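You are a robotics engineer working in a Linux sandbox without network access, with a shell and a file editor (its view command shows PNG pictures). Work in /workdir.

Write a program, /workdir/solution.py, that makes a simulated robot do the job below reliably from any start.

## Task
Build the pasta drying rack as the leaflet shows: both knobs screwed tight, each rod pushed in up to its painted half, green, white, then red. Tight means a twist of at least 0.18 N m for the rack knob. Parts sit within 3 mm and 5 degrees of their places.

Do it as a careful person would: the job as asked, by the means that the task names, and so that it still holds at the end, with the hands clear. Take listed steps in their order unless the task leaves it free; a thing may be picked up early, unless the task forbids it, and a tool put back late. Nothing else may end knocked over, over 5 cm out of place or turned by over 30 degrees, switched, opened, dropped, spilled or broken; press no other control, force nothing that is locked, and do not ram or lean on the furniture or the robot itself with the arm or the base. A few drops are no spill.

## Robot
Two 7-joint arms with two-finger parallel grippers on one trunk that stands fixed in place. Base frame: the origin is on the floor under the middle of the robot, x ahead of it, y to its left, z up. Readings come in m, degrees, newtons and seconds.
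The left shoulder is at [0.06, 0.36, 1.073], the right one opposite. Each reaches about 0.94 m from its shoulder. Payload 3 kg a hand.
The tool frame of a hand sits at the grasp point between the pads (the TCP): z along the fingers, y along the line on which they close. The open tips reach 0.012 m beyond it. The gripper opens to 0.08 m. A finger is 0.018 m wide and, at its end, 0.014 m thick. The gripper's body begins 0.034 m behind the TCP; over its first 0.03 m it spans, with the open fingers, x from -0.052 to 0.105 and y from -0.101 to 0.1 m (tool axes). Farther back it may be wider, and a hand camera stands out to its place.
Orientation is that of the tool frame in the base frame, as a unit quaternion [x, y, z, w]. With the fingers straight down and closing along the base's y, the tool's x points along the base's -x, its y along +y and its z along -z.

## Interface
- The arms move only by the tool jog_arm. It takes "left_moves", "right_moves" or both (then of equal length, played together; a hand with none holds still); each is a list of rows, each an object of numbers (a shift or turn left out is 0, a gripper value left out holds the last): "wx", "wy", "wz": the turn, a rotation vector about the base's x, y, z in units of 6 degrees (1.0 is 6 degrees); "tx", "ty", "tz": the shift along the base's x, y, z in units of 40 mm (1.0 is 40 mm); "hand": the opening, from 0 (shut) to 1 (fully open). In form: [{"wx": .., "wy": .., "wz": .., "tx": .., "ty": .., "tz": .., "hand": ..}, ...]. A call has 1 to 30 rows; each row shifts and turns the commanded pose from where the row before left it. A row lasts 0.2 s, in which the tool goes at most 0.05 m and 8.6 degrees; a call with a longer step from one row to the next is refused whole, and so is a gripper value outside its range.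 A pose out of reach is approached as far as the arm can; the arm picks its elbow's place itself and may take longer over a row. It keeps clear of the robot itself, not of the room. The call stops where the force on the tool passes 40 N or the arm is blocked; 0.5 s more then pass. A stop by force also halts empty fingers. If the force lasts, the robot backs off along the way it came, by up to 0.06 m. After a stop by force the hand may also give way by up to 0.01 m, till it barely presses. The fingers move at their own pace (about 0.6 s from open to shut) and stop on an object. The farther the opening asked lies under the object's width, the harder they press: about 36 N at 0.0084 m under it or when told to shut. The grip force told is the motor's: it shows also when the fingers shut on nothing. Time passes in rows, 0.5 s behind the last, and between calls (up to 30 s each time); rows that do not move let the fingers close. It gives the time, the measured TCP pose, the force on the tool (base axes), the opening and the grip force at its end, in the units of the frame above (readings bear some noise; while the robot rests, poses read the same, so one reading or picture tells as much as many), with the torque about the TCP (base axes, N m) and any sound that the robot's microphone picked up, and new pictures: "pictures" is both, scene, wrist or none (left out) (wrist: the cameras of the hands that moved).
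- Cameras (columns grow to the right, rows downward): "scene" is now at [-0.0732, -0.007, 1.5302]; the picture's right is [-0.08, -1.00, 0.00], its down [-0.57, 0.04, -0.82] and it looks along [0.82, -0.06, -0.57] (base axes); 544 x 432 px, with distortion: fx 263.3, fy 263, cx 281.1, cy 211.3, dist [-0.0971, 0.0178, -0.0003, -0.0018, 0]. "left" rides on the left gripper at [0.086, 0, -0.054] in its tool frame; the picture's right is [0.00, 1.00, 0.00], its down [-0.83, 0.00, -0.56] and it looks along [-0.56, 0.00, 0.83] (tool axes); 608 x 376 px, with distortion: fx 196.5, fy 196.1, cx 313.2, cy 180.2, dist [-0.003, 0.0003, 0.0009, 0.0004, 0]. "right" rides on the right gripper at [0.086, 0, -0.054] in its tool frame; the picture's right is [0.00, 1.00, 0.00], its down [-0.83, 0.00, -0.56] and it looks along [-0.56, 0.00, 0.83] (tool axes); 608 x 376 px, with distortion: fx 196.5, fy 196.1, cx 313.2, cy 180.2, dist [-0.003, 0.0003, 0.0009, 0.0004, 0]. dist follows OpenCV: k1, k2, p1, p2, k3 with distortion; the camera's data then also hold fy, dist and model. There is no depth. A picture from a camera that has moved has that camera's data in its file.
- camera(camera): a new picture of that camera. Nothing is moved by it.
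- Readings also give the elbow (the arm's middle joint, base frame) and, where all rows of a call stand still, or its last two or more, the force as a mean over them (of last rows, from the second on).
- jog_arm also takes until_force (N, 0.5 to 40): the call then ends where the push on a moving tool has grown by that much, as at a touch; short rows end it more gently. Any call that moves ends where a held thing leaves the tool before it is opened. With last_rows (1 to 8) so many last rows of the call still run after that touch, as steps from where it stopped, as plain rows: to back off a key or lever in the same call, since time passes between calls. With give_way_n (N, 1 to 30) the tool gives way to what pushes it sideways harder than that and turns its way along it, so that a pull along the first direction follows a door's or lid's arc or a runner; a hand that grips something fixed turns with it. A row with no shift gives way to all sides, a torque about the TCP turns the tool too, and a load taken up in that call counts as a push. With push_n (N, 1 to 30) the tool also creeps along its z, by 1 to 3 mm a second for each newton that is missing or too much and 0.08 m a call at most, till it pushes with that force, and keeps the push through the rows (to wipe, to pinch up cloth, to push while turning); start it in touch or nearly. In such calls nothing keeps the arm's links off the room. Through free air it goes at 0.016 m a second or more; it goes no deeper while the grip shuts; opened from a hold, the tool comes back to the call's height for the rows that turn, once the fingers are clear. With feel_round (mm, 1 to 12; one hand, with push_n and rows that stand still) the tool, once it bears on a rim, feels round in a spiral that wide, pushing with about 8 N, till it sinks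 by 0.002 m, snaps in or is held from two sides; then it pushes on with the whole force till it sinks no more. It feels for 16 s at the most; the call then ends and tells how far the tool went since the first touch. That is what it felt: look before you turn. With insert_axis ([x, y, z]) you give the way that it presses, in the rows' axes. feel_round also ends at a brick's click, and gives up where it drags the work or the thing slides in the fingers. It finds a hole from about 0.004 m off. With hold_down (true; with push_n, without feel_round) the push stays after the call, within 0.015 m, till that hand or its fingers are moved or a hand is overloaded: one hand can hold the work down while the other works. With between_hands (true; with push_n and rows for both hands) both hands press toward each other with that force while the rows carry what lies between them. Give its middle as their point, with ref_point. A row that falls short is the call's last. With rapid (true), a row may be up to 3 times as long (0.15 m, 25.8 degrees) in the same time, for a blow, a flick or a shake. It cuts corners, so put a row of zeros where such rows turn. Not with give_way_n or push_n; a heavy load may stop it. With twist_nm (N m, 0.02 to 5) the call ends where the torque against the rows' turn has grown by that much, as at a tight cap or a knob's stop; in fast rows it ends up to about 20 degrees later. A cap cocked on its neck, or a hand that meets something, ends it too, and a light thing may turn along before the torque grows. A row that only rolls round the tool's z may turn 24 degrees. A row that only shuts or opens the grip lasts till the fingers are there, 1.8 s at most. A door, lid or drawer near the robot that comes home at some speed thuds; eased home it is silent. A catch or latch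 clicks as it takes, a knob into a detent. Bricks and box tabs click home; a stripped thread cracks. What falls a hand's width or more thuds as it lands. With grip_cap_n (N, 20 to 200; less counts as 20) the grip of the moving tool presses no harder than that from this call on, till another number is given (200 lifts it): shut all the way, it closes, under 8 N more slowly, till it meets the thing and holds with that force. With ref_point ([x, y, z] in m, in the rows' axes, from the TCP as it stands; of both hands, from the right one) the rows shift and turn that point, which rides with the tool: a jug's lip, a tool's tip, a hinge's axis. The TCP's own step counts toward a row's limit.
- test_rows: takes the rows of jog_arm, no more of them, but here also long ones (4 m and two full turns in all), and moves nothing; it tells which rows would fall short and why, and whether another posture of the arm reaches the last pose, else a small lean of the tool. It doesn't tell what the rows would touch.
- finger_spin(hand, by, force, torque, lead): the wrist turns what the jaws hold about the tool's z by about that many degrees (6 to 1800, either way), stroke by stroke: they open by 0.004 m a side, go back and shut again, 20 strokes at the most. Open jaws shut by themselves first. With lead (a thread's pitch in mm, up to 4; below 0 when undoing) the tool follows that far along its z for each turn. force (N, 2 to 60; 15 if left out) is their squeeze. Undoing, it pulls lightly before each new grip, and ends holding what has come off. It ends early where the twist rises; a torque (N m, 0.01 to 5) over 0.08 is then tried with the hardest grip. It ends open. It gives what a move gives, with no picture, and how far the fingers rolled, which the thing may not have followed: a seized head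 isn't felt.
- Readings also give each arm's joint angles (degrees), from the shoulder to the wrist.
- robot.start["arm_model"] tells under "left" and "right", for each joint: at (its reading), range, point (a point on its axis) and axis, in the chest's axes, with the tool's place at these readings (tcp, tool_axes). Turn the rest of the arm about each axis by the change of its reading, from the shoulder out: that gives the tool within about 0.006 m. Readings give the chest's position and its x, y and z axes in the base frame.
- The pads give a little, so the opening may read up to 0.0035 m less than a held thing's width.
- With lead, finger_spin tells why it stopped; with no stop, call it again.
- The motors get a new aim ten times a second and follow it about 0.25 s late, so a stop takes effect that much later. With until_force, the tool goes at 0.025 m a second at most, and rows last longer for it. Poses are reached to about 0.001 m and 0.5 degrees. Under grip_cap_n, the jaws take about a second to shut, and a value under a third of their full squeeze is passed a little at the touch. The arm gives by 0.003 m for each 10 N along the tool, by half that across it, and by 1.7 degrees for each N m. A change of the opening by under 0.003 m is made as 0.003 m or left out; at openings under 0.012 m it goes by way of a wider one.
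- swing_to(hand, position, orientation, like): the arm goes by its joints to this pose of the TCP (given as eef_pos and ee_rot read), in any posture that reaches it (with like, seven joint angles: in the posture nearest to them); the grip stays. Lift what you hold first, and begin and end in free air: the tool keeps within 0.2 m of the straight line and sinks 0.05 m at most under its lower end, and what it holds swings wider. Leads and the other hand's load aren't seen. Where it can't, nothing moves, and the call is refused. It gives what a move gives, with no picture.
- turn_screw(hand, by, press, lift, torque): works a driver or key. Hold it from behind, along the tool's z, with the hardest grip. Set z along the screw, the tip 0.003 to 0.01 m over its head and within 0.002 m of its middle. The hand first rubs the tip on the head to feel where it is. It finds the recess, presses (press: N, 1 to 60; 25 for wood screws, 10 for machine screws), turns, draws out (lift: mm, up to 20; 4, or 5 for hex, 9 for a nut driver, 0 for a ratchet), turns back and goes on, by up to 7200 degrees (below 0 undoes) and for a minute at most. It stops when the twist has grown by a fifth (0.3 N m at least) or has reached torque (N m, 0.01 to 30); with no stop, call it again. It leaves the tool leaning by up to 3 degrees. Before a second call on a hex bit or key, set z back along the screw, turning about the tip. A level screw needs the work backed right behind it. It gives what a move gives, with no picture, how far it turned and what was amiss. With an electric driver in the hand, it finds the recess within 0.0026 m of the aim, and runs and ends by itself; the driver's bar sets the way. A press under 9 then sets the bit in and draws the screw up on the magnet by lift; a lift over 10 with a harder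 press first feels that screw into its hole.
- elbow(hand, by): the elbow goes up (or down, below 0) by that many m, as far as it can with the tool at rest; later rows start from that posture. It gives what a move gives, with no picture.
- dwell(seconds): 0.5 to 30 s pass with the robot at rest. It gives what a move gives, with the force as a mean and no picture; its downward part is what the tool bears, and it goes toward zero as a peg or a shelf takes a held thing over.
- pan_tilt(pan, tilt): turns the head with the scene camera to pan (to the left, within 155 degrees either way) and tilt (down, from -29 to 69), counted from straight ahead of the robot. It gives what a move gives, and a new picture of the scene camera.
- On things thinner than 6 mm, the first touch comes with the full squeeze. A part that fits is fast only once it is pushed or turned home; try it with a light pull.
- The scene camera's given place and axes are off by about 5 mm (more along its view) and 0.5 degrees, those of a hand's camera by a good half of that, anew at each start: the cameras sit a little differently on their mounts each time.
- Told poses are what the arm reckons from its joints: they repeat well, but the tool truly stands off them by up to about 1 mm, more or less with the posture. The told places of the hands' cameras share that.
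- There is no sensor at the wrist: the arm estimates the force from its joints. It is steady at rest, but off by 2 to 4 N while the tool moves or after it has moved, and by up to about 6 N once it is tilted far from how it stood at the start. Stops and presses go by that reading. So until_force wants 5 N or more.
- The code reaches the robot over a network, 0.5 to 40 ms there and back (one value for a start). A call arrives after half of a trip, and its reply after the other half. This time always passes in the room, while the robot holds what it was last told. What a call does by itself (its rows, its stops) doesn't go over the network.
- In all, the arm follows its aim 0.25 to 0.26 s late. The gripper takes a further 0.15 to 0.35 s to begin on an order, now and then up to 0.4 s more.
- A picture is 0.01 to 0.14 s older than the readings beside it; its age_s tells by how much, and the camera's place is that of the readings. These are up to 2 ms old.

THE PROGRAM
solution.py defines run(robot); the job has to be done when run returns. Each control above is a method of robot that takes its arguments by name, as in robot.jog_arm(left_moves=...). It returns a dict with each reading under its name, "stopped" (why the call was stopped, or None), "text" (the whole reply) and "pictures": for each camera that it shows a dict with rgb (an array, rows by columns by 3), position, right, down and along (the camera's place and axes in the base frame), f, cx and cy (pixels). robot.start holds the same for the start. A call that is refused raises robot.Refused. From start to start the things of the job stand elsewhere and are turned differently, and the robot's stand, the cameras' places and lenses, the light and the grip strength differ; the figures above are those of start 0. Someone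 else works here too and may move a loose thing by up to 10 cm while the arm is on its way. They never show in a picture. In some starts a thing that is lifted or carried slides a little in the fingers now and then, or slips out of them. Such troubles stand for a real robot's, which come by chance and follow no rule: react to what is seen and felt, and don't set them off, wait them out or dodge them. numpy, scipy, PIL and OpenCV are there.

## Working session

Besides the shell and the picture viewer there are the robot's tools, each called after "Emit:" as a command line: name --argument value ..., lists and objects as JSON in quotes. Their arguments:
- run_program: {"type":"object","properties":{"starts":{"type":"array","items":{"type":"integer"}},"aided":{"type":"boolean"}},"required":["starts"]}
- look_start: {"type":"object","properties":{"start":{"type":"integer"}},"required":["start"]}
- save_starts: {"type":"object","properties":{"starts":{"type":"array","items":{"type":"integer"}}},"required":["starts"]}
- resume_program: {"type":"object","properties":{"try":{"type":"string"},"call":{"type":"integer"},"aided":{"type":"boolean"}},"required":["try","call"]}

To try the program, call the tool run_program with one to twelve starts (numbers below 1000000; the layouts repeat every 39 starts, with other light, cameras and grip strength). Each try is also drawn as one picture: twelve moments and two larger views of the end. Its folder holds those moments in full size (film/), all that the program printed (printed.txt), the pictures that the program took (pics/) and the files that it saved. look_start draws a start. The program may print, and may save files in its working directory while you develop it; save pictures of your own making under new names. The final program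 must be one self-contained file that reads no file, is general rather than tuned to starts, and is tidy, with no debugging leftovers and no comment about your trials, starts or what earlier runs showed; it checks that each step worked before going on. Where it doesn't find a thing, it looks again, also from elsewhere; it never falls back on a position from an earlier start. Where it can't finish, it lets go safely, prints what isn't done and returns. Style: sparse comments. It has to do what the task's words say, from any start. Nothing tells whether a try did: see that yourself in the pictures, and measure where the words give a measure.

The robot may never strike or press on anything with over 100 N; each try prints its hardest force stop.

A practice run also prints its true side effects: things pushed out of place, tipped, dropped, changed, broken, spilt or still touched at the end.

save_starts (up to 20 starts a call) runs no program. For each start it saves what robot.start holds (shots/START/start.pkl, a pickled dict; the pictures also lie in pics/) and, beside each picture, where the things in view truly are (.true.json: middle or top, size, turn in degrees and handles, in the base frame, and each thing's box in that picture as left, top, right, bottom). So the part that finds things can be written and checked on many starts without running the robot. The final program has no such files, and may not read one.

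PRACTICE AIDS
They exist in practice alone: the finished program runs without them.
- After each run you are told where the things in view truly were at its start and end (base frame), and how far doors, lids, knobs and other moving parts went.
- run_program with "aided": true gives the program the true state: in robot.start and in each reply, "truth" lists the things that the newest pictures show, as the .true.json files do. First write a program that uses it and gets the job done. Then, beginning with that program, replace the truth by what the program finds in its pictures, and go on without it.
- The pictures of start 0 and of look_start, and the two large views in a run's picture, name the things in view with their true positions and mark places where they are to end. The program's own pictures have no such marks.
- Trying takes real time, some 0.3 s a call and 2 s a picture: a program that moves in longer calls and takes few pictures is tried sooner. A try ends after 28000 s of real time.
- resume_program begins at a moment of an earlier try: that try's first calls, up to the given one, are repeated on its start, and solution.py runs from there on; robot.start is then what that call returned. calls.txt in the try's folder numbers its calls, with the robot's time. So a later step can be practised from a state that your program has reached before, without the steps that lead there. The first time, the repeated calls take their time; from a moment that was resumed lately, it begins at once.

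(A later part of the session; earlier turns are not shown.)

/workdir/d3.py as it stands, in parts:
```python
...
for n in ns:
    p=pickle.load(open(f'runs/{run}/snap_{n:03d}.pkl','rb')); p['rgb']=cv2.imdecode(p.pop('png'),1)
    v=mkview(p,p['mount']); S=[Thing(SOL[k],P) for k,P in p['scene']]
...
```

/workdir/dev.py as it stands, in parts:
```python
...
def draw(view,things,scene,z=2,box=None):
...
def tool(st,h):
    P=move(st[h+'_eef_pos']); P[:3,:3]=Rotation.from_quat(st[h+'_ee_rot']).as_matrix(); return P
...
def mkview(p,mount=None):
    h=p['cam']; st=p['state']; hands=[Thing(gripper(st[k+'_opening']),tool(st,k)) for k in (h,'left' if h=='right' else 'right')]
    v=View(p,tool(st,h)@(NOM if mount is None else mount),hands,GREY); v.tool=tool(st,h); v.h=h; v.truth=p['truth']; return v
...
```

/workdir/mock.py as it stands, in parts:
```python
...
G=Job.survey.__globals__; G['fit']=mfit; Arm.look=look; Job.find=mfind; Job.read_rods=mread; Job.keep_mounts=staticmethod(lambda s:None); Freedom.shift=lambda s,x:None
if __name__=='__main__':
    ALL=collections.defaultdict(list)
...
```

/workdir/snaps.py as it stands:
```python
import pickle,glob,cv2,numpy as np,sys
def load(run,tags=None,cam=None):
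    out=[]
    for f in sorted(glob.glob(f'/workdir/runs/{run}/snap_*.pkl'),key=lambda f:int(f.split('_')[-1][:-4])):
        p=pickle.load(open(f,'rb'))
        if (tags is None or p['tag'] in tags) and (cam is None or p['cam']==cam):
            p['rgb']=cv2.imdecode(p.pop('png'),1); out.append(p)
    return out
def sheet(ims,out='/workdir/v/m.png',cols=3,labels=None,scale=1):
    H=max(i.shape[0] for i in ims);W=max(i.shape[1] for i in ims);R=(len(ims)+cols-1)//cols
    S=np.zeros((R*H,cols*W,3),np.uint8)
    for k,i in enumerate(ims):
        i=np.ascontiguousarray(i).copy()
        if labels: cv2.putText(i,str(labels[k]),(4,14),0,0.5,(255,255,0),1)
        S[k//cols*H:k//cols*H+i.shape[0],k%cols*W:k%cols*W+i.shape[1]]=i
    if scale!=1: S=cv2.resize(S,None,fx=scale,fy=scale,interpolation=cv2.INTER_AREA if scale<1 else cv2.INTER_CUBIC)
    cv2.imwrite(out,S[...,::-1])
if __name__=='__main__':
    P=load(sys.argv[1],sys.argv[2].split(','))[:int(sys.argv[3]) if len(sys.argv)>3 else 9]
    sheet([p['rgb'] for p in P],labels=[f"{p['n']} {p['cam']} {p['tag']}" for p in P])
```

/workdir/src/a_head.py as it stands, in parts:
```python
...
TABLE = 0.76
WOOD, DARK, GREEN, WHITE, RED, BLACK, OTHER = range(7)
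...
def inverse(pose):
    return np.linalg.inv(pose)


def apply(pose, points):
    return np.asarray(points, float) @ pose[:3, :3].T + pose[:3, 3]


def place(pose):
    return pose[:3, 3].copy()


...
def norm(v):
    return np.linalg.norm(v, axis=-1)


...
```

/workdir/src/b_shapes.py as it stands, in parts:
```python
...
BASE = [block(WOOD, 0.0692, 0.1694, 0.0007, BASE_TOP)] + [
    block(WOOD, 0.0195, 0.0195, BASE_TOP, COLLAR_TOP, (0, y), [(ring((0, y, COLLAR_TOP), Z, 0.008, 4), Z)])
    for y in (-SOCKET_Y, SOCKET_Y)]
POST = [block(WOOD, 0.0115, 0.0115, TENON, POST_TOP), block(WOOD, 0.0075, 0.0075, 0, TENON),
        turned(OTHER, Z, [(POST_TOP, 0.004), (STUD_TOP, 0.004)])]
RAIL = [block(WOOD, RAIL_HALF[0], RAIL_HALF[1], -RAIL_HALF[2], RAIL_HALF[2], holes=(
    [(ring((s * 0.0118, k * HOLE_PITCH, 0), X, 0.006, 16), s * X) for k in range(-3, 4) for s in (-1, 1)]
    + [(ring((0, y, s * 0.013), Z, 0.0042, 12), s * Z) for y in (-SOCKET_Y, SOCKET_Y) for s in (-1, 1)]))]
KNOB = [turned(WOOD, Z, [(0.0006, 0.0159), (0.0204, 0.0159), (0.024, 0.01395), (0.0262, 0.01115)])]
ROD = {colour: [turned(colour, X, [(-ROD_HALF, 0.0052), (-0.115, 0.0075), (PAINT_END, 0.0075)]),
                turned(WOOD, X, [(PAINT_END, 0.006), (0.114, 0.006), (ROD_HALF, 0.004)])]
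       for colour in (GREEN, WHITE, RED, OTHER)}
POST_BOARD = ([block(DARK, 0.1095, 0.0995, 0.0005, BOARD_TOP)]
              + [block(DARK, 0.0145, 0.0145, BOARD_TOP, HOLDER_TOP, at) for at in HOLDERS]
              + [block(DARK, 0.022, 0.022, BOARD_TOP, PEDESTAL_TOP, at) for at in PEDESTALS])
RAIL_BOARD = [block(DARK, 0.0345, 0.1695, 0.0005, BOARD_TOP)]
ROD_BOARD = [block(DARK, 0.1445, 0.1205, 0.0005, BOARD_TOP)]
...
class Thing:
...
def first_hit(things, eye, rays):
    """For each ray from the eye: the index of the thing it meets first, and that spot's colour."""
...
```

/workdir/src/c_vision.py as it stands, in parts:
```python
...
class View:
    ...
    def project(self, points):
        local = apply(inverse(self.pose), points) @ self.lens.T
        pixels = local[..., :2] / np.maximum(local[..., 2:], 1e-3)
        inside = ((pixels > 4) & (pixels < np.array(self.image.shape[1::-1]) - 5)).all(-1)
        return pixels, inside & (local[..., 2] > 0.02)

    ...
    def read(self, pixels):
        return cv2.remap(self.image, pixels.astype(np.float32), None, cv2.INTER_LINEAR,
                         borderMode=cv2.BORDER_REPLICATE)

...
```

```bash
cd /workdir && awk '$1>=195 && $1<=227 || /fit/ && p {print} {p=($1>=195&&$1<=227)}' runs/015_start55/log.txt | grep -v "o30.[5-9].*\] $" | sed -E -e 's/ q \[[^]]*\]//' -e 's/stopped in row ([0-9]+).*/STOP\1/' | cut -c1-135 | tail -24; echo; awk '$1>=418 && $1<=440 {p=1} $1>440 && !/fit/ {p=0} p' runs/015_start44/log.txt | sed -E -e 's/ q \[[^]]*\]//' | cut -c1-135
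```

```text
197 t333 l set_knob [851.6 41.3 1008.0] e [1.0 -1.4 -0.4] [-0.2 -0.0 -0.0] F [-1 1 -1] Tz -0.05 o31.0 
198 t336 l set_knob [851.4 41.7 1008.4] e [0.8 -1.0 0.0] [0.1 -0.2 0.3] F [1 2 -0] Tz 0.0 o48.1 
201 t342 l set_knob [852.0 41.6 1006.6] e [1.4 -1.1 -0.5] [-0.1 0.3 0.0] F [2 1 -1] Tz 0.02 o47.6 
202 t344 l set_knob [851.7 41.8 1006.5] e [1.1 -0.9 -0.6] [0.1 -0.1 0.2] F [2 2 -1] Tz 0.05 o30.4 
203 t346 l set_knob [851.7 41.3 1006.6] e [1.1 -1.4 -0.5] [-0.1 -0.1 -0.0] F [-1 0 -1] Tz -0.22 o30.4 
204 t349 l set_knob [851.8 41.8 1007.1] e [1.2 -0.9 -0.0] [-0.4 0.2 0.3] F [1 1 0] Tz 0.09 o48.4 
207 t356 l set_knob [851.4 41.3 1007.0] e [0.8 -1.4 -0.1] [0.1 0.1 0.4] F [1 1 -0] Tz 0.06 o47.6 
208 t357 l set_knob [851.8 41.4 1007.2] e [1.2 -1.3 0.1] [0.1 0.1 0.4] F [1 0 0] Tz 0.23 o30.4 
209 t360 l set_knob [852.2 41.8 1007.7] e [1.6 -0.9 0.6] [-0.0 -0.2 0.3] F [0 2 -0] Tz 0.12 o30.4 
210 t363 l set_knob [851.5 41.2 1007.2] e [0.9 -1.5 0.1] [-0.2 -0.3 0.2] F [2 2 0] Tz 0.03 o47.6 
211 t364 l set_knob [851.4 41.9 1007.9] e [0.8 -0.8 0.8] [0.0 0.2 0.2] F [2 4 1] Tz 0.23 o30.4 
212 t366 l set_knob [850.8 42.5 1007.5] e [0.2 -0.2 0.4] [0.5 -0.0 63.5] F [1 3 -0] Tz -0.17 o31.0 STOP3
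213 t368 l set_knob [850.5 42.4 1006.0] e [-0.1 -0.3 0.1] [-0.0 -0.3 0.6] F [2 2 0] Tz -0.02 o48.1 
215 t370 l set_knob [850.5 42.8 1005.5] e [-0.1 0.1 -0.4] [-0.1 0.0 74.4] F [2 1 0] Tz -0.1 o30.7 STOP3
216 t372 l set_knob [850.4 43.1 1005.0] e [-0.2 0.4 -0.9] [0.4 0.1 0.6] F [2 1 -1] Tz 0.03 o47.6 
218 t374 l set_knob [850.1 43.5 1005.0] e [-0.5 0.8 -0.9] [0.3 -0.1 15.0] F [2 2 0] Tz 0.1 o30.7 STOP3
219 t376 l set_knob [850.8 43.0 1006.1] e [0.2 0.3 0.2] [-0.1 -0.1 -0.1] F [1 1 -0] Tz 0.11 o47.6 
221 t379 l set_knob [849.7 43.3 1006.2] e [-0.9 0.6 0.3] [-0.3 -0.1 14.1] F [0 3 -1] Tz 0.01 o30.7 STOP3
222 t380 l set_knob [851.2 43.0 1005.4] e [0.6 0.3 -0.5] [0.2 -0.0 -0.0] F [1 1 0] Tz 0.14 o47.6 
223 t383 l set_knob [828.1 47.0 1039.3] e [-0.0 -0.4 0.7] [0.1 0.1 0.0] F [0 2 -1] Tz -0.29 o47.6 
224 t384 l set_knob/knob_gap [787.6 66.8 1063.3] e [0.8 -1.4 0.3] [0.0 -0.2 -0.3] F [1 0 -2] Tz -0.15 o47.6 
226 look left set_knob/knob_gap
      fit 0.2s 0.18 base d6.3 err[-29.3 3.3] 11.6
227 t387 l start_knob/overview [687.4 303.3 1080.4] e [0.2 -0.1 0.4] [0.0 -0.1 -0.1] F [1 0 -0] Tz -0.03 o47.6 

418 look right line_up/gauge
420 look left line_up/gauge
      fit 0.6s 0.94 base d0.5 err[0.2 0.4] -0.3
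      fit 0.1s 0.77 white d11.2 err[-0.2 0.4 1.8] 0.8 tilt85
      fit 0.1s 0.59 white d19.0 err[-9.9 0.4 2.0] 0.9 tilt85
      fit 0.1s 0.60 white d21.1 err[-12.4 0.0 2.2] 0.9 tilt85
      fit 0.9s 0.90 base d0.4 err[0.4 0.2] -0.2; white d0.6 err[0.2 0.7 1.6] 0.8 tilt85
421 t726 r enter_rod/line_up [605.2 -0.1 976.6] e [0.2 -0.3 -0.7] [-0.2 0.3 0.1] F [0 -1 1] Tz 0.06 o13.9 
423 look right line_up/gauge
425 look left line_up/gauge
      fit 0.7s 0.96 base d0.8 err[-0.1 0.3] -0.3
      fit 0.1s 0.60 white d2.9 err[0.3 0.1 1.8] 0.7 tilt88
      fit 0.1s 0.61 white d2.8 err[0.4 -0.1 1.7] 0.7 tilt88
      fit 0.1s 0.61 white d2.7 err[0.3 0.0 1.6] 0.7 tilt88
      fit 0.7s 0.91 base d0.6 err[-0.4 -0.0] -0.3; white d0.3 err[0.2 -0.0 1.7] 0.6 tilt88
426 t732 r set_rod/enter_rod [631.3 -0.9 977.5] e [-1.0 -0.7 -1.2] [-0.4 -0.0 -0.1] F [-2 -0 -0] Tz -0.2 o14.2 
428 look right set_rod/enter_rod
      fit 0.4s 0.97 base d19.3 err[-1.6 -0.2] 0.0
429 t734 r set_rod/enter_rod [607.7 -0.2 977.5] e [0.4 -0.2 -1.0] [-0.2 0.3 0.1] F [0 -1 -1] Tz 0.06 o13.9 
430 t735 r enter_rod/line_up [605.5 -0.3 978.3] e [0.7 -0.6 -0.6] [-0.3 -0.1 -0.1] F [1 -0 -1] Tz -0.04 o13.9 
432 look right line_up/gauge
434 look left line_up/gauge
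      fit 0.7s 0.93 base d19.8 err[-0.3 -0.3] -0.1
      fit 0.1s 0.64 white d4.0 err[-0.0 1.5 0.3] 0.6 tilt87
      fit 0.1s 0.66 white d4.2 err[-0.1 1.5 0.2] 0.6 tilt87
      fit 0.1s 0.74 white d6.9 err[0.0 0.4 0.8] 0.7 tilt87
      fit 0.7s 0.91 base d1.0 err[-0.2 -0.8] 0.1; white d0.6 err[0.5 0.2 0.8] 0.6 tilt87
435 t740 r enter_rod/line_up [615.1 -15.8 975.7] e [0.1 -0.2 -0.2] [-0.2 0.3 0.1] F [0 -2 -0] Tz 0.03 o13.9 
437 look right line_up/gauge
439 look left line_up/gauge
      fit 0.7s 0.95 base d1.4 err[-0.6 -0.0] -0.1
      fit 0.1s 0.69 white d0.9 err[-0.8 0.0 1.3] 0.3
      fit 0.1s 0.69 white d0.9 err[-0.8 0.0 1.3] 0.3
      fit 0.1s 0.69 white d0.9 err[-0.9 0.0 1.3] 0.3
      fit 0.8s 0.93 base d0.7 err[-0.9 -0.4] -0.1; white d0.2 err[-0.9 -0.0 1.4] 0.2
440 t745 r set_rod/enter_rod [643.7 -14.2 974.5] e [-0.2 -0.6 -0.6] [-0.3 0.1 -0.0] F [-2 0 2] Tz -0.09 o13.9 
```

```bash
cd /workdir && cat > d6.py <<'E'
from dev import *
SOL=dict(base=BASE, post=POST, rail=RAIL, knob=KNOB, green=ROD[GREEN], white=ROD[WHITE], red=ROD[RED], rod=ROD[OTHER], pboard=POST_BOARD, rboard=RAIL_BOARD, dboard=ROD_BOARD)
def snap(run,n):
    p=pickle.load(open(f'runs/{run}/snap_{n:03d}.pkl','rb')); p['rgb']=cv2.imdecode(p.pop('png'),1); return p
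def scene_of(p):
    S=[]
    for k,P in p['scene']: t=Thing(SOL[k],P); t.k=k; S.append(t)
    return S
if __name__=='__main__':
    run='015_start44'; a,b=snap(run,423),snap(run,425); c=snap(run,428); S=scene_of(b)
    V=[mkview(p,p['mount']) for p in (a,b)]; print([v.grey for v in V])
    rod=min([t for t in S if t.k=='white'],key=lambda t:norm(place(t.pose)-place(V[0].tool)))
    rod.pose=V[0].tool@inverse(tool(c['state'],'right'))@scene_of(c)[S.index(rod)].pose
    ims=[draw(V[0],S,S,4,(250,170,380,310)),draw(V[1],S,S,4,(170,130,400,270))]
    sheet(ims,cols=2)
E
python3 d6.py
```

```text
[array([130.75, 121.19, 118.13], dtype=float32), array([128.9 , 126.17, 124.29], dtype=float32)]
```

View /workdir/v/m.png

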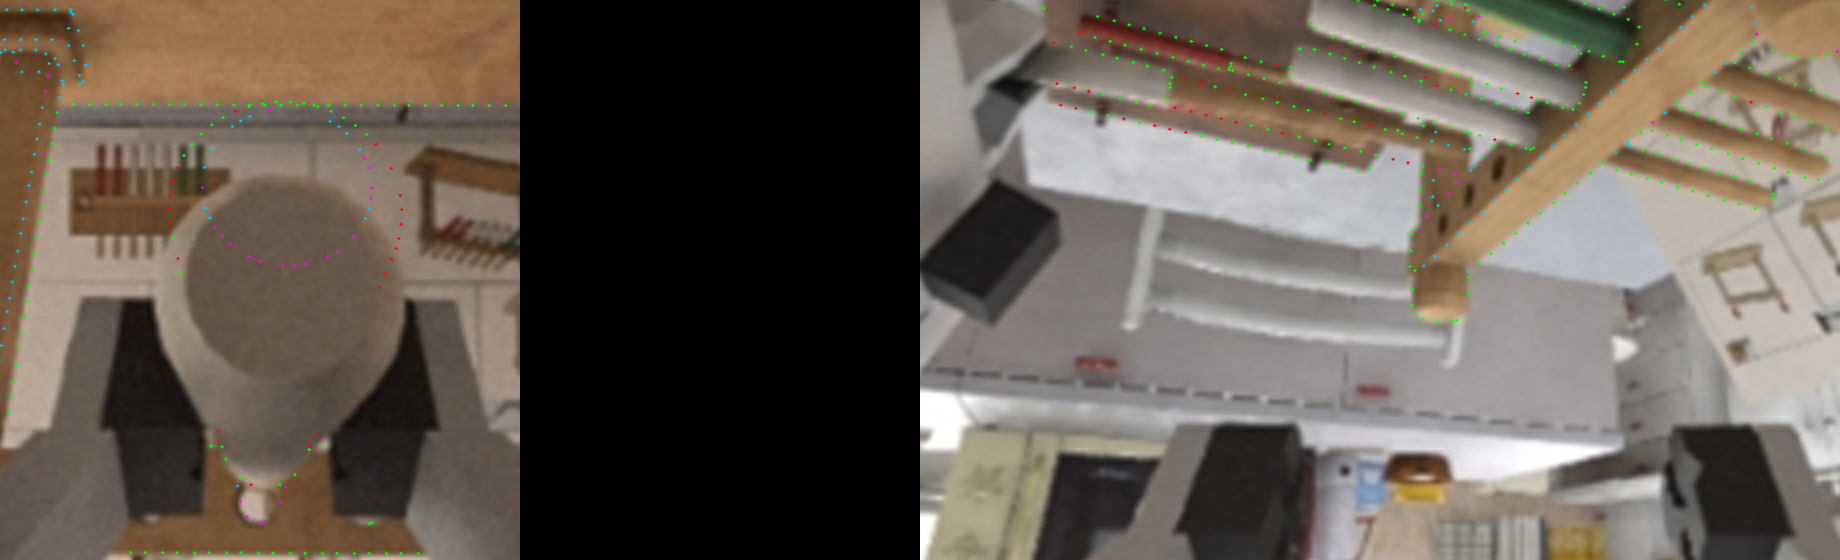

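```bash
cd /workdir && cat > d7.py <<'E'
from d6 import *
import os
NAME=dict(post='post',rail='rail',knob='knob',green='green',white='white',red='red')
for run in sorted(glob.glob('runs/%s_start*'%sys.argv[1])):
    run=run[5:]; last={}; out=[]
    for f in sorted(glob.glob(f'runs/{run}/snap_*.pkl')):
        p=pickle.load(open(f,'rb')); st=p['state']; h=p['cam']
        if st[h+'_finger_force']<10 or not p['truth']: 
            if 'gauge' not in p['tag']: last={}
            continue
        T=tool(st,h); c=[t for t in p['truth'] if any(k in t['name'] for k in('rack post','rack rail','rack knob','drying rod'))]
        w=st[h+'_opening']; kind='post' if w<0.01 else 'rod' if w<0.018 else 'rail' if w<0.028 else 'knob'
        c=[t for t in c if kind in t['name']]
        if not c: continue
        off=dict(post=0.094,rod=0.08).get(kind,0)
        t=min(c,key=lambda t:norm(apply(inverse(T),t['centre'])[1])+0.2*abs(norm(np.array(t['centre'])-place(T))-off))
        L=apply(inverse(T),t['centre'])*1000
        if h in last and norm(L-last[h])>2.2: out.append('%d %s %s'%(p['n'],t['name'].split()[0] if kind=='rod' else kind,np.round(L-last[h]).astype(int)))
        last[h]=L
    print(run,'; '.join(out))
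E
python3 d7.py 015
```

```text
Traceback (most recent call last):
  File "/workdir/d7.py", line 16, in <module>
    t=min(c,key=lambda t:norm(apply(inverse(T),t['centre'])[1])+0.2*abs(norm(np.array(t['centre'])-place(T))-off))
  File "/workdir/d7.py", line 16, in <lambda>
    t=min(c,key=lambda t:norm(apply(inverse(T),t['centre'])[1])+0.2*abs(norm(np.array(t['centre'])-place(T))-off))
                         ~~~~^^^^^^^^^^^^^^^^^^^^^^^^^^^^^^^^^^
  File "solution", line 63, in norm
numpy.exceptions.AxisError: axis -1 is out of bounds for array of dimension 0
```

```bash
cd /workdir && sed -i "s/key=lambda t:norm(apply(inverse(T),t\['centre'\])\[1\])/key=lambda t:abs(apply(inverse(T),t['centre'])[1])/" d7.py && python3 d7.py 015
```

```text
015_start0 
015_start13 366 white [2 1 2]; 437 red [ 3 -1  5]; 475 red [1 0 3]
015_start28 362 green [1 0 4]
015_start44 418 white [ 2 -1  6]; 470 red [ 3 -1  7]
015_start48 303 green [ 5  0 11]; 374 white [2 0 4]; 492 red [2 0 3]
015_start50 
015_start55 
015_start58 
015_start62 
015_start7 
015_start70 332 white [2 0 4]; 436 red [1 0 5]
015_start73 333 green [ 2 -1  3]
```

```bash
cd /workdir && cat > d8.py <<'E'
from d6 import *
spots=np.mgrid[0.58:0.98:0.008,-0.4:0.62:0.008,TABLE:TABLE+1].reshape(3,-1).T
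for run in sorted(glob.glob('runs/015_start*')):
    run=run[5:]; R={'left':[],'right':[]}
    for f in sorted(glob.glob(f'runs/{run}/snap_*.pkl'))[4::3]:
        p=snap(run,int(f[-7:-4])); v=mkview(p,p['mount']); S=scene_of(p)
        px,ins=v.project(spots); ins[ins]=first_hit(S+v.hands,place(v.pose),spots[ins]-place(v.pose))[0]<0
        if ins.sum()<100: continue
        g=np.median(v.read(px[None])[0][ins],0); l=lambda g:[np.log(g[0]/g[2]),np.log(g[0]/g[1]),np.log(g[1])]
        R[p['cam']].append(l(g)+list(np.array(l(v.grey))-l(g)))
    for h,a in R.items():
        a=np.array(a); print(run[4:],h[0],len(a),'RB',a[:,0].min().round(2),a[:,0].max().round(2),'RG',a[:,1].min().round(2),a[:,1].max().round(2),'G',np.exp([a[:,2].min(),a[:,2].max()]).round(),'maxerr',np.abs(a[:,3:]).max(0))
E
python3 d8.py
```

```text
start0 l 6 RB -0.09 -0.07 RG -0.06 -0.04 G [151. 183.] maxerr [0.1  0.03 0.1 ]
start0 r 24 RB -0.04 0.01 RG -0.02 0.0 G [136. 183.] maxerr [0.03 0.02 0.02]
start13 l 18 RB -0.13 -0.07 RG -0.06 -0.03 G [115. 178.] maxerr [0.06 0.03 0.18]
start13 r 14 RB -0.17 -0.14 RG -0.08 -0.06 G [128. 177.] maxerr [0.02 0.02 0.03]
start28 l 12 RB -0.08 -0.04 RG -0.06 -0.04 G [138. 192.] maxerr [0.13 0.06 0.11]
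start28 r 21 RB -0.09 -0.05 RG -0.07 -0.05 G [136. 195.] maxerr [0.01 0.   0.02]
start44 l 8 RB -0.04 0.01 RG -0.01 0.02 G [122. 160.] maxerr [0.04 0.01 0.04]
start44 r 26 RB 0.09 0.13 RG 0.07 0.09 G [ 97. 142.] maxerr [0.04 0.01 0.11]
start48 l 16 RB -0.06 -0.03 RG -0.03 -0.01 G [118. 153.] maxerr [0.03 0.01 0.05]
start48 r 19 RB -0.09 -0.0 RG -0.04 0.01 G [132. 175.] maxerr [0.11 0.05 0.12]
start50 l 6 RB -0.1 -0.09 RG -0.04 -0.03 G [132. 155.] maxerr [0.11 0.03 0.09]
start50 r 24 RB -0.09 -0.07 RG -0.04 -0.02 G [134. 164.] maxerr [0.02 0.01 0.01]
start55 l 22 RB -0.13 -0.09 RG -0.05 -0.03 G [127. 195.] maxerr [0.09 0.04 0.09]
start55 r 11 RB -0.17 -0.13 RG -0.08 -0.05 G [138. 187.] maxerr [0.01 0.01 0.03]
start58 l 19 RB -0.11 -0.06 RG -0.07 -0.04 G [124. 158.] maxerr [0.06 0.03 0.14]
start58 r 11 RB -0.09 -0.03 RG -0.04 -0.03 G [122. 180.] maxerr [0.01 0.01 0.01]
start62 l 9 RB -0.12 -0.1 RG -0.04 -0.03 G [135. 172.] maxerr [0.05 0.03 0.08]
start62 r 2 RB -0.17 -0.17 RG -0.09 -0.08 G [111. 156.] maxerr [0.02 0.02 0.01]
start7 l 7 RB -0.15 -0.09 RG -0.08 -0.05 G [145. 181.] maxerr [0.08 0.04 0.08]
start7 r 24 RB -0.03 0.02 RG -0.0 0.02 G [145. 184.] maxerr [0.01 0.   0.01]
start70 l 16 RB -0.11 -0.06 RG -0.06 -0.04 G [119. 141.] maxerr [0.11 0.05 0.11]
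start70 r 16 RB -0.12 -0.06 RG -0.06 -0.03 G [125. 171.] maxerr [0.05 0.02 0.05]
start73 l 11 RB -0.26 -0.21 RG -0.1 -0.07 G [130. 175.] maxerr [0.17 0.03 0.12]
start73 r 5 RB -0.24 -0.22 RG -0.11 -0.09 G [129. 175.] maxerr [0.35 0.12 0.12]
```

```bash
cd /workdir && ls && wc -l src/* && cat src/a_head.py src/b_shapes.py
```

```text
__pycache__
an1.py
an2.py
cam.py
d1.py
d2.py
d3.py
d4.py
d5.py
d6.py
d7.py
d8.py
dev.py
devlog.py
kin.py
lay.py
lg.sh
mk.sh
mock.py
mont.py
mounts.pkl
old
parts
pics
pr.sh
runs
shots
snaps.py
solution.py
src
start0
t1.py
t10.py
t2.py
t3.py
t4.py
t5.py
t6.py
t7.py
t8.py
t9.py
v
   68 src/a_head.py
  106 src/b_shapes.py
  238 src/c_vision.py
  160 src/d_arm.py
  524 src/e_job.py
    4 src/x_run.py
 1100 total
"""Builds the pasta drying rack: posts, rail, knobs, then the rods by colour."""
import contextlib
import itertools

import cv2
import numpy as np
from scipy.spatial import ConvexHull
from scipy.spatial.transform import Rotation

X, Y, Z = np.eye(3)
TABLE = 0.76
WOOD, DARK, GREEN, WHITE, RED, BLACK, OTHER = range(7)


# ---------------------------------------------------------------- poses (4 x 4)

def move(*p):
    pose = np.eye(4)
    pose[:3, 3] = p[0] if len(p) == 1 else p
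    return pose


def turn(axis, degrees=1.0):
    pose = np.eye(4)
    pose[:3, :3] = Rotation.from_rotvec(np.asarray(axis, float) * degrees, degrees=True).as_matrix()
    return pose


def inverse(pose):
    return np.linalg.inv(pose)


def apply(pose, points):
    return np.asarray(points, float) @ pose[:3, :3].T + pose[:3, 3]


def place(pose):
    return pose[:3, 3].copy()


def heading(pose):
    return np.degrees(np.arctan2(pose[1, 0], pose[0, 0]))


def rotation_between(a, b):
    return Rotation.from_matrix(b[:3, :3] @ a[:3, :3].T).as_rotvec(degrees=True)


def raised(pose, height):
    return move(0, 0, height) @ pose


def level(pose):
    return move(place(pose)) @ turn(Z, heading(pose))


def swung(pose, centre, degrees):
    """The pose turned about the vertical through a point."""
    return move(centre) @ turn(Z, degrees) @ move(-centre) @ pose


def norm(v):
    return np.linalg.norm(v, axis=-1)


def unit(v):
    return v / (norm(v)[..., None] + 1e-12)


# ---------------------------------------------------------------- shapes of the kit

class Solid:
    """A convex piece. Each edge is: its ends, its two faces' normals, the way outward."""

    def __init__(self, colour, points, holes=()):
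        points = np.array(points, float)
        hull = ConvexHull(points)
        self.colour = colour
        self.planes = np.unique(hull.equations.round(6), axis=0)
        self.centre = (points.min(0) + points.max(0)) / 2
        self.radius = norm(points - self.centre).max()
        edges = []
        for i, k in itertools.product(range(len(hull.simplices)), range(3)):
            j = hull.neighbors[i, k]
            a, b = hull.equations[[i, j], :3]
            if j > i and a @ b < 0.999:
                edges.append([*points[np.delete(hull.simplices[i], k)], a, b, a + b])
        self.first_hole = len(edges)
        for rim, normal in holes:
            for a, b in zip(rim, np.roll(rim, 1, 0)):
                edges.append([a, b, normal, normal, unit((a + b) / 2 - rim.mean(0))])
        self.edges = np.array(edges)


def ring(centre, axis, radius, corners=24):
    angle = (np.arange(corners) + 0.5) * 2 * np.pi / corners
    u, v = np.roll(axis, 1), np.roll(axis, 2)
    return np.array(centre) + radius / np.cos(np.pi / corners) ** (1 if corners == 4 else 0.5) * (
        np.outer(np.cos(angle), u) + np.outer(np.sin(angle), v))


def block(colour, half_x, half_y, low, high, at=(0, 0), holes=()):
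    return Solid(colour, list(itertools.product(
        (at[0] - half_x, at[0] + half_x), (at[1] - half_y, at[1] + half_y), (low, high))), holes)


def turned(colour, axis, profile):
    return Solid(colour, np.vstack([ring(axis * t, axis, r) for t, r in profile]))


SOCKET_Y, SOCKET_FLOOR, BASE_TOP, COLLAR_TOP = 0.14, 0.007, 0.0214, 0.0377
TENON, POST_TOP, STUD_TOP = 0.031, 0.191, 0.229
RAIL_HALF, HOLE_PITCH = np.array([0.013, 0.1587, 0.015]), 0.035
ROD_HALF, PAINT_END = 0.118, -0.013
BOARD_TOP, HOLDER_TOP, PEDESTAL_TOP, RAIL_REST, ROD_REST = 0.0132, 0.047, 0.034, 0.037, 0.0295
HOLDERS = [(0.004, -0.055), (0.076, -0.055)]
PEDESTALS = [(-0.075, -0.055), (-0.075, 0.025)]
CRADLES = [0.036 * k for k in range(3, -4, -1)]

BASE = [block(WOOD, 0.0692, 0.1694, 0.0007, BASE_TOP)] + [
    block(WOOD, 0.0195, 0.0195, BASE_TOP, COLLAR_TOP, (0, y), [(ring((0, y, COLLAR_TOP), Z, 0.008, 4), Z)])
    for y in (-SOCKET_Y, SOCKET_Y)]
POST = [block(WOOD, 0.0115, 0.0115, TENON, POST_TOP), block(WOOD, 0.0075, 0.0075, 0, TENON),
        turned(OTHER, Z, [(POST_TOP, 0.004), (STUD_TOP, 0.004)])]
RAIL = [block(WOOD, RAIL_HALF[0], RAIL_HALF[1], -RAIL_HALF[2], RAIL_HALF[2], holes=(
    [(ring((s * 0.0118, k * HOLE_PITCH, 0), X, 0.006, 16), s * X) for k in range(-3, 4) for s in (-1, 1)]
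    + [(ring((0, y, s * 0.013), Z, 0.0042, 12), s * Z) for y in (-SOCKET_Y, SOCKET_Y) for s in (-1, 1)]))]
KNOB = [turned(WOOD, Z, [(0.0006, 0.0159), (0.0204, 0.0159), (0.024, 0.01395), (0.0262, 0.01115)])]
ROD = {colour: [turned(colour, X, [(-ROD_HALF, 0.0052), (-0.115, 0.0075), (PAINT_END, 0.0075)]),
                turned(WOOD, X, [(PAINT_END, 0.006), (0.114, 0.006), (ROD_HALF, 0.004)])]
       for colour in (GREEN, WHITE, RED, OTHER)}
POST_BOARD = ([block(DARK, 0.1095, 0.0995, 0.0005, BOARD_TOP)]
              + [block(DARK, 0.0145, 0.0145, BOARD_TOP, HOLDER_TOP, at) for at in HOLDERS]
              + [block(DARK, 0.022, 0.022, BOARD_TOP, PEDESTAL_TOP, at) for at in PEDESTALS])
RAIL_BOARD = [block(DARK, 0.0345, 0.1695, 0.0005, BOARD_TOP)]
ROD_BOARD = [block(DARK, 0.1445, 0.1205, 0.0005, BOARD_TOP)]


def gripper(opening):
    solids = [block(OTHER, 0.034, 0.102, -0.16, -0.033)]
    for side in (-1, 1):
        solids.append(block(BLACK, 0.0086, 0.0048, -0.0068, 0.0094, (0.0003, side * (opening / 2 + 0.0047))))
        for outline in ([(0.0096, 0.009), (0.0155, 0.009), (0.0096, -0.007), (0.018, -0.007)],
                        [(0.0096, -0.007), (0.019, -0.007), (0.032, -0.024), (0.033, -0.036), (0.008, -0.036)]):
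            solids.append(Solid(OTHER, [(x, side * (opening / 2 + y), z) for y, z in outline for x in (-0.009, 0.009)]))
    return solids


class Thing:
    def __init__(self, solids, pose):
        self.solids, self.pose, self.home = solids, pose, None

    def distance(self, pose):
        """How far its farthest corner is from where it would be in another pose."""
        corners = np.vstack([solid.edges[:, 0] for solid in self.solids])
        return norm(apply(pose, corners) - apply(self.pose, corners)).max()


def first_hit(things, eye, rays):
    """For each ray from the eye: the index of the thing it meets first, and that spot's colour."""
    depth = np.full(len(rays), np.inf)
    owner, colour = np.full(len(rays), -1), np.full(len(rays), OTHER)
    rays = unit(rays)
    for index, thing in enumerate(things):
        start, ways = apply(inverse(thing.pose), eye), rays @ thing.pose[:3, :3]
        for solid in thing.solids:
            near = np.flatnonzero(norm(np.cross(ways, solid.centre - start)) < solid.radius)
            slope = ways[near] @ solid.planes[:, :3].T
            at = -(solid.planes[:, :3] @ start + solid.planes[:, 3]) / (slope + 1e-12)
            enter = np.where(slope < 0, at, 0).max(1, initial=0)
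            hit = (enter > 0) & (enter < np.where(slope >= 0, at, 9).min(1, initial=9)) & (enter < depth[near])
            depth[near[hit]], owner[near[hit]], colour[near[hit]] = enter[hit], index, solid.colour
    return owner, colour
```

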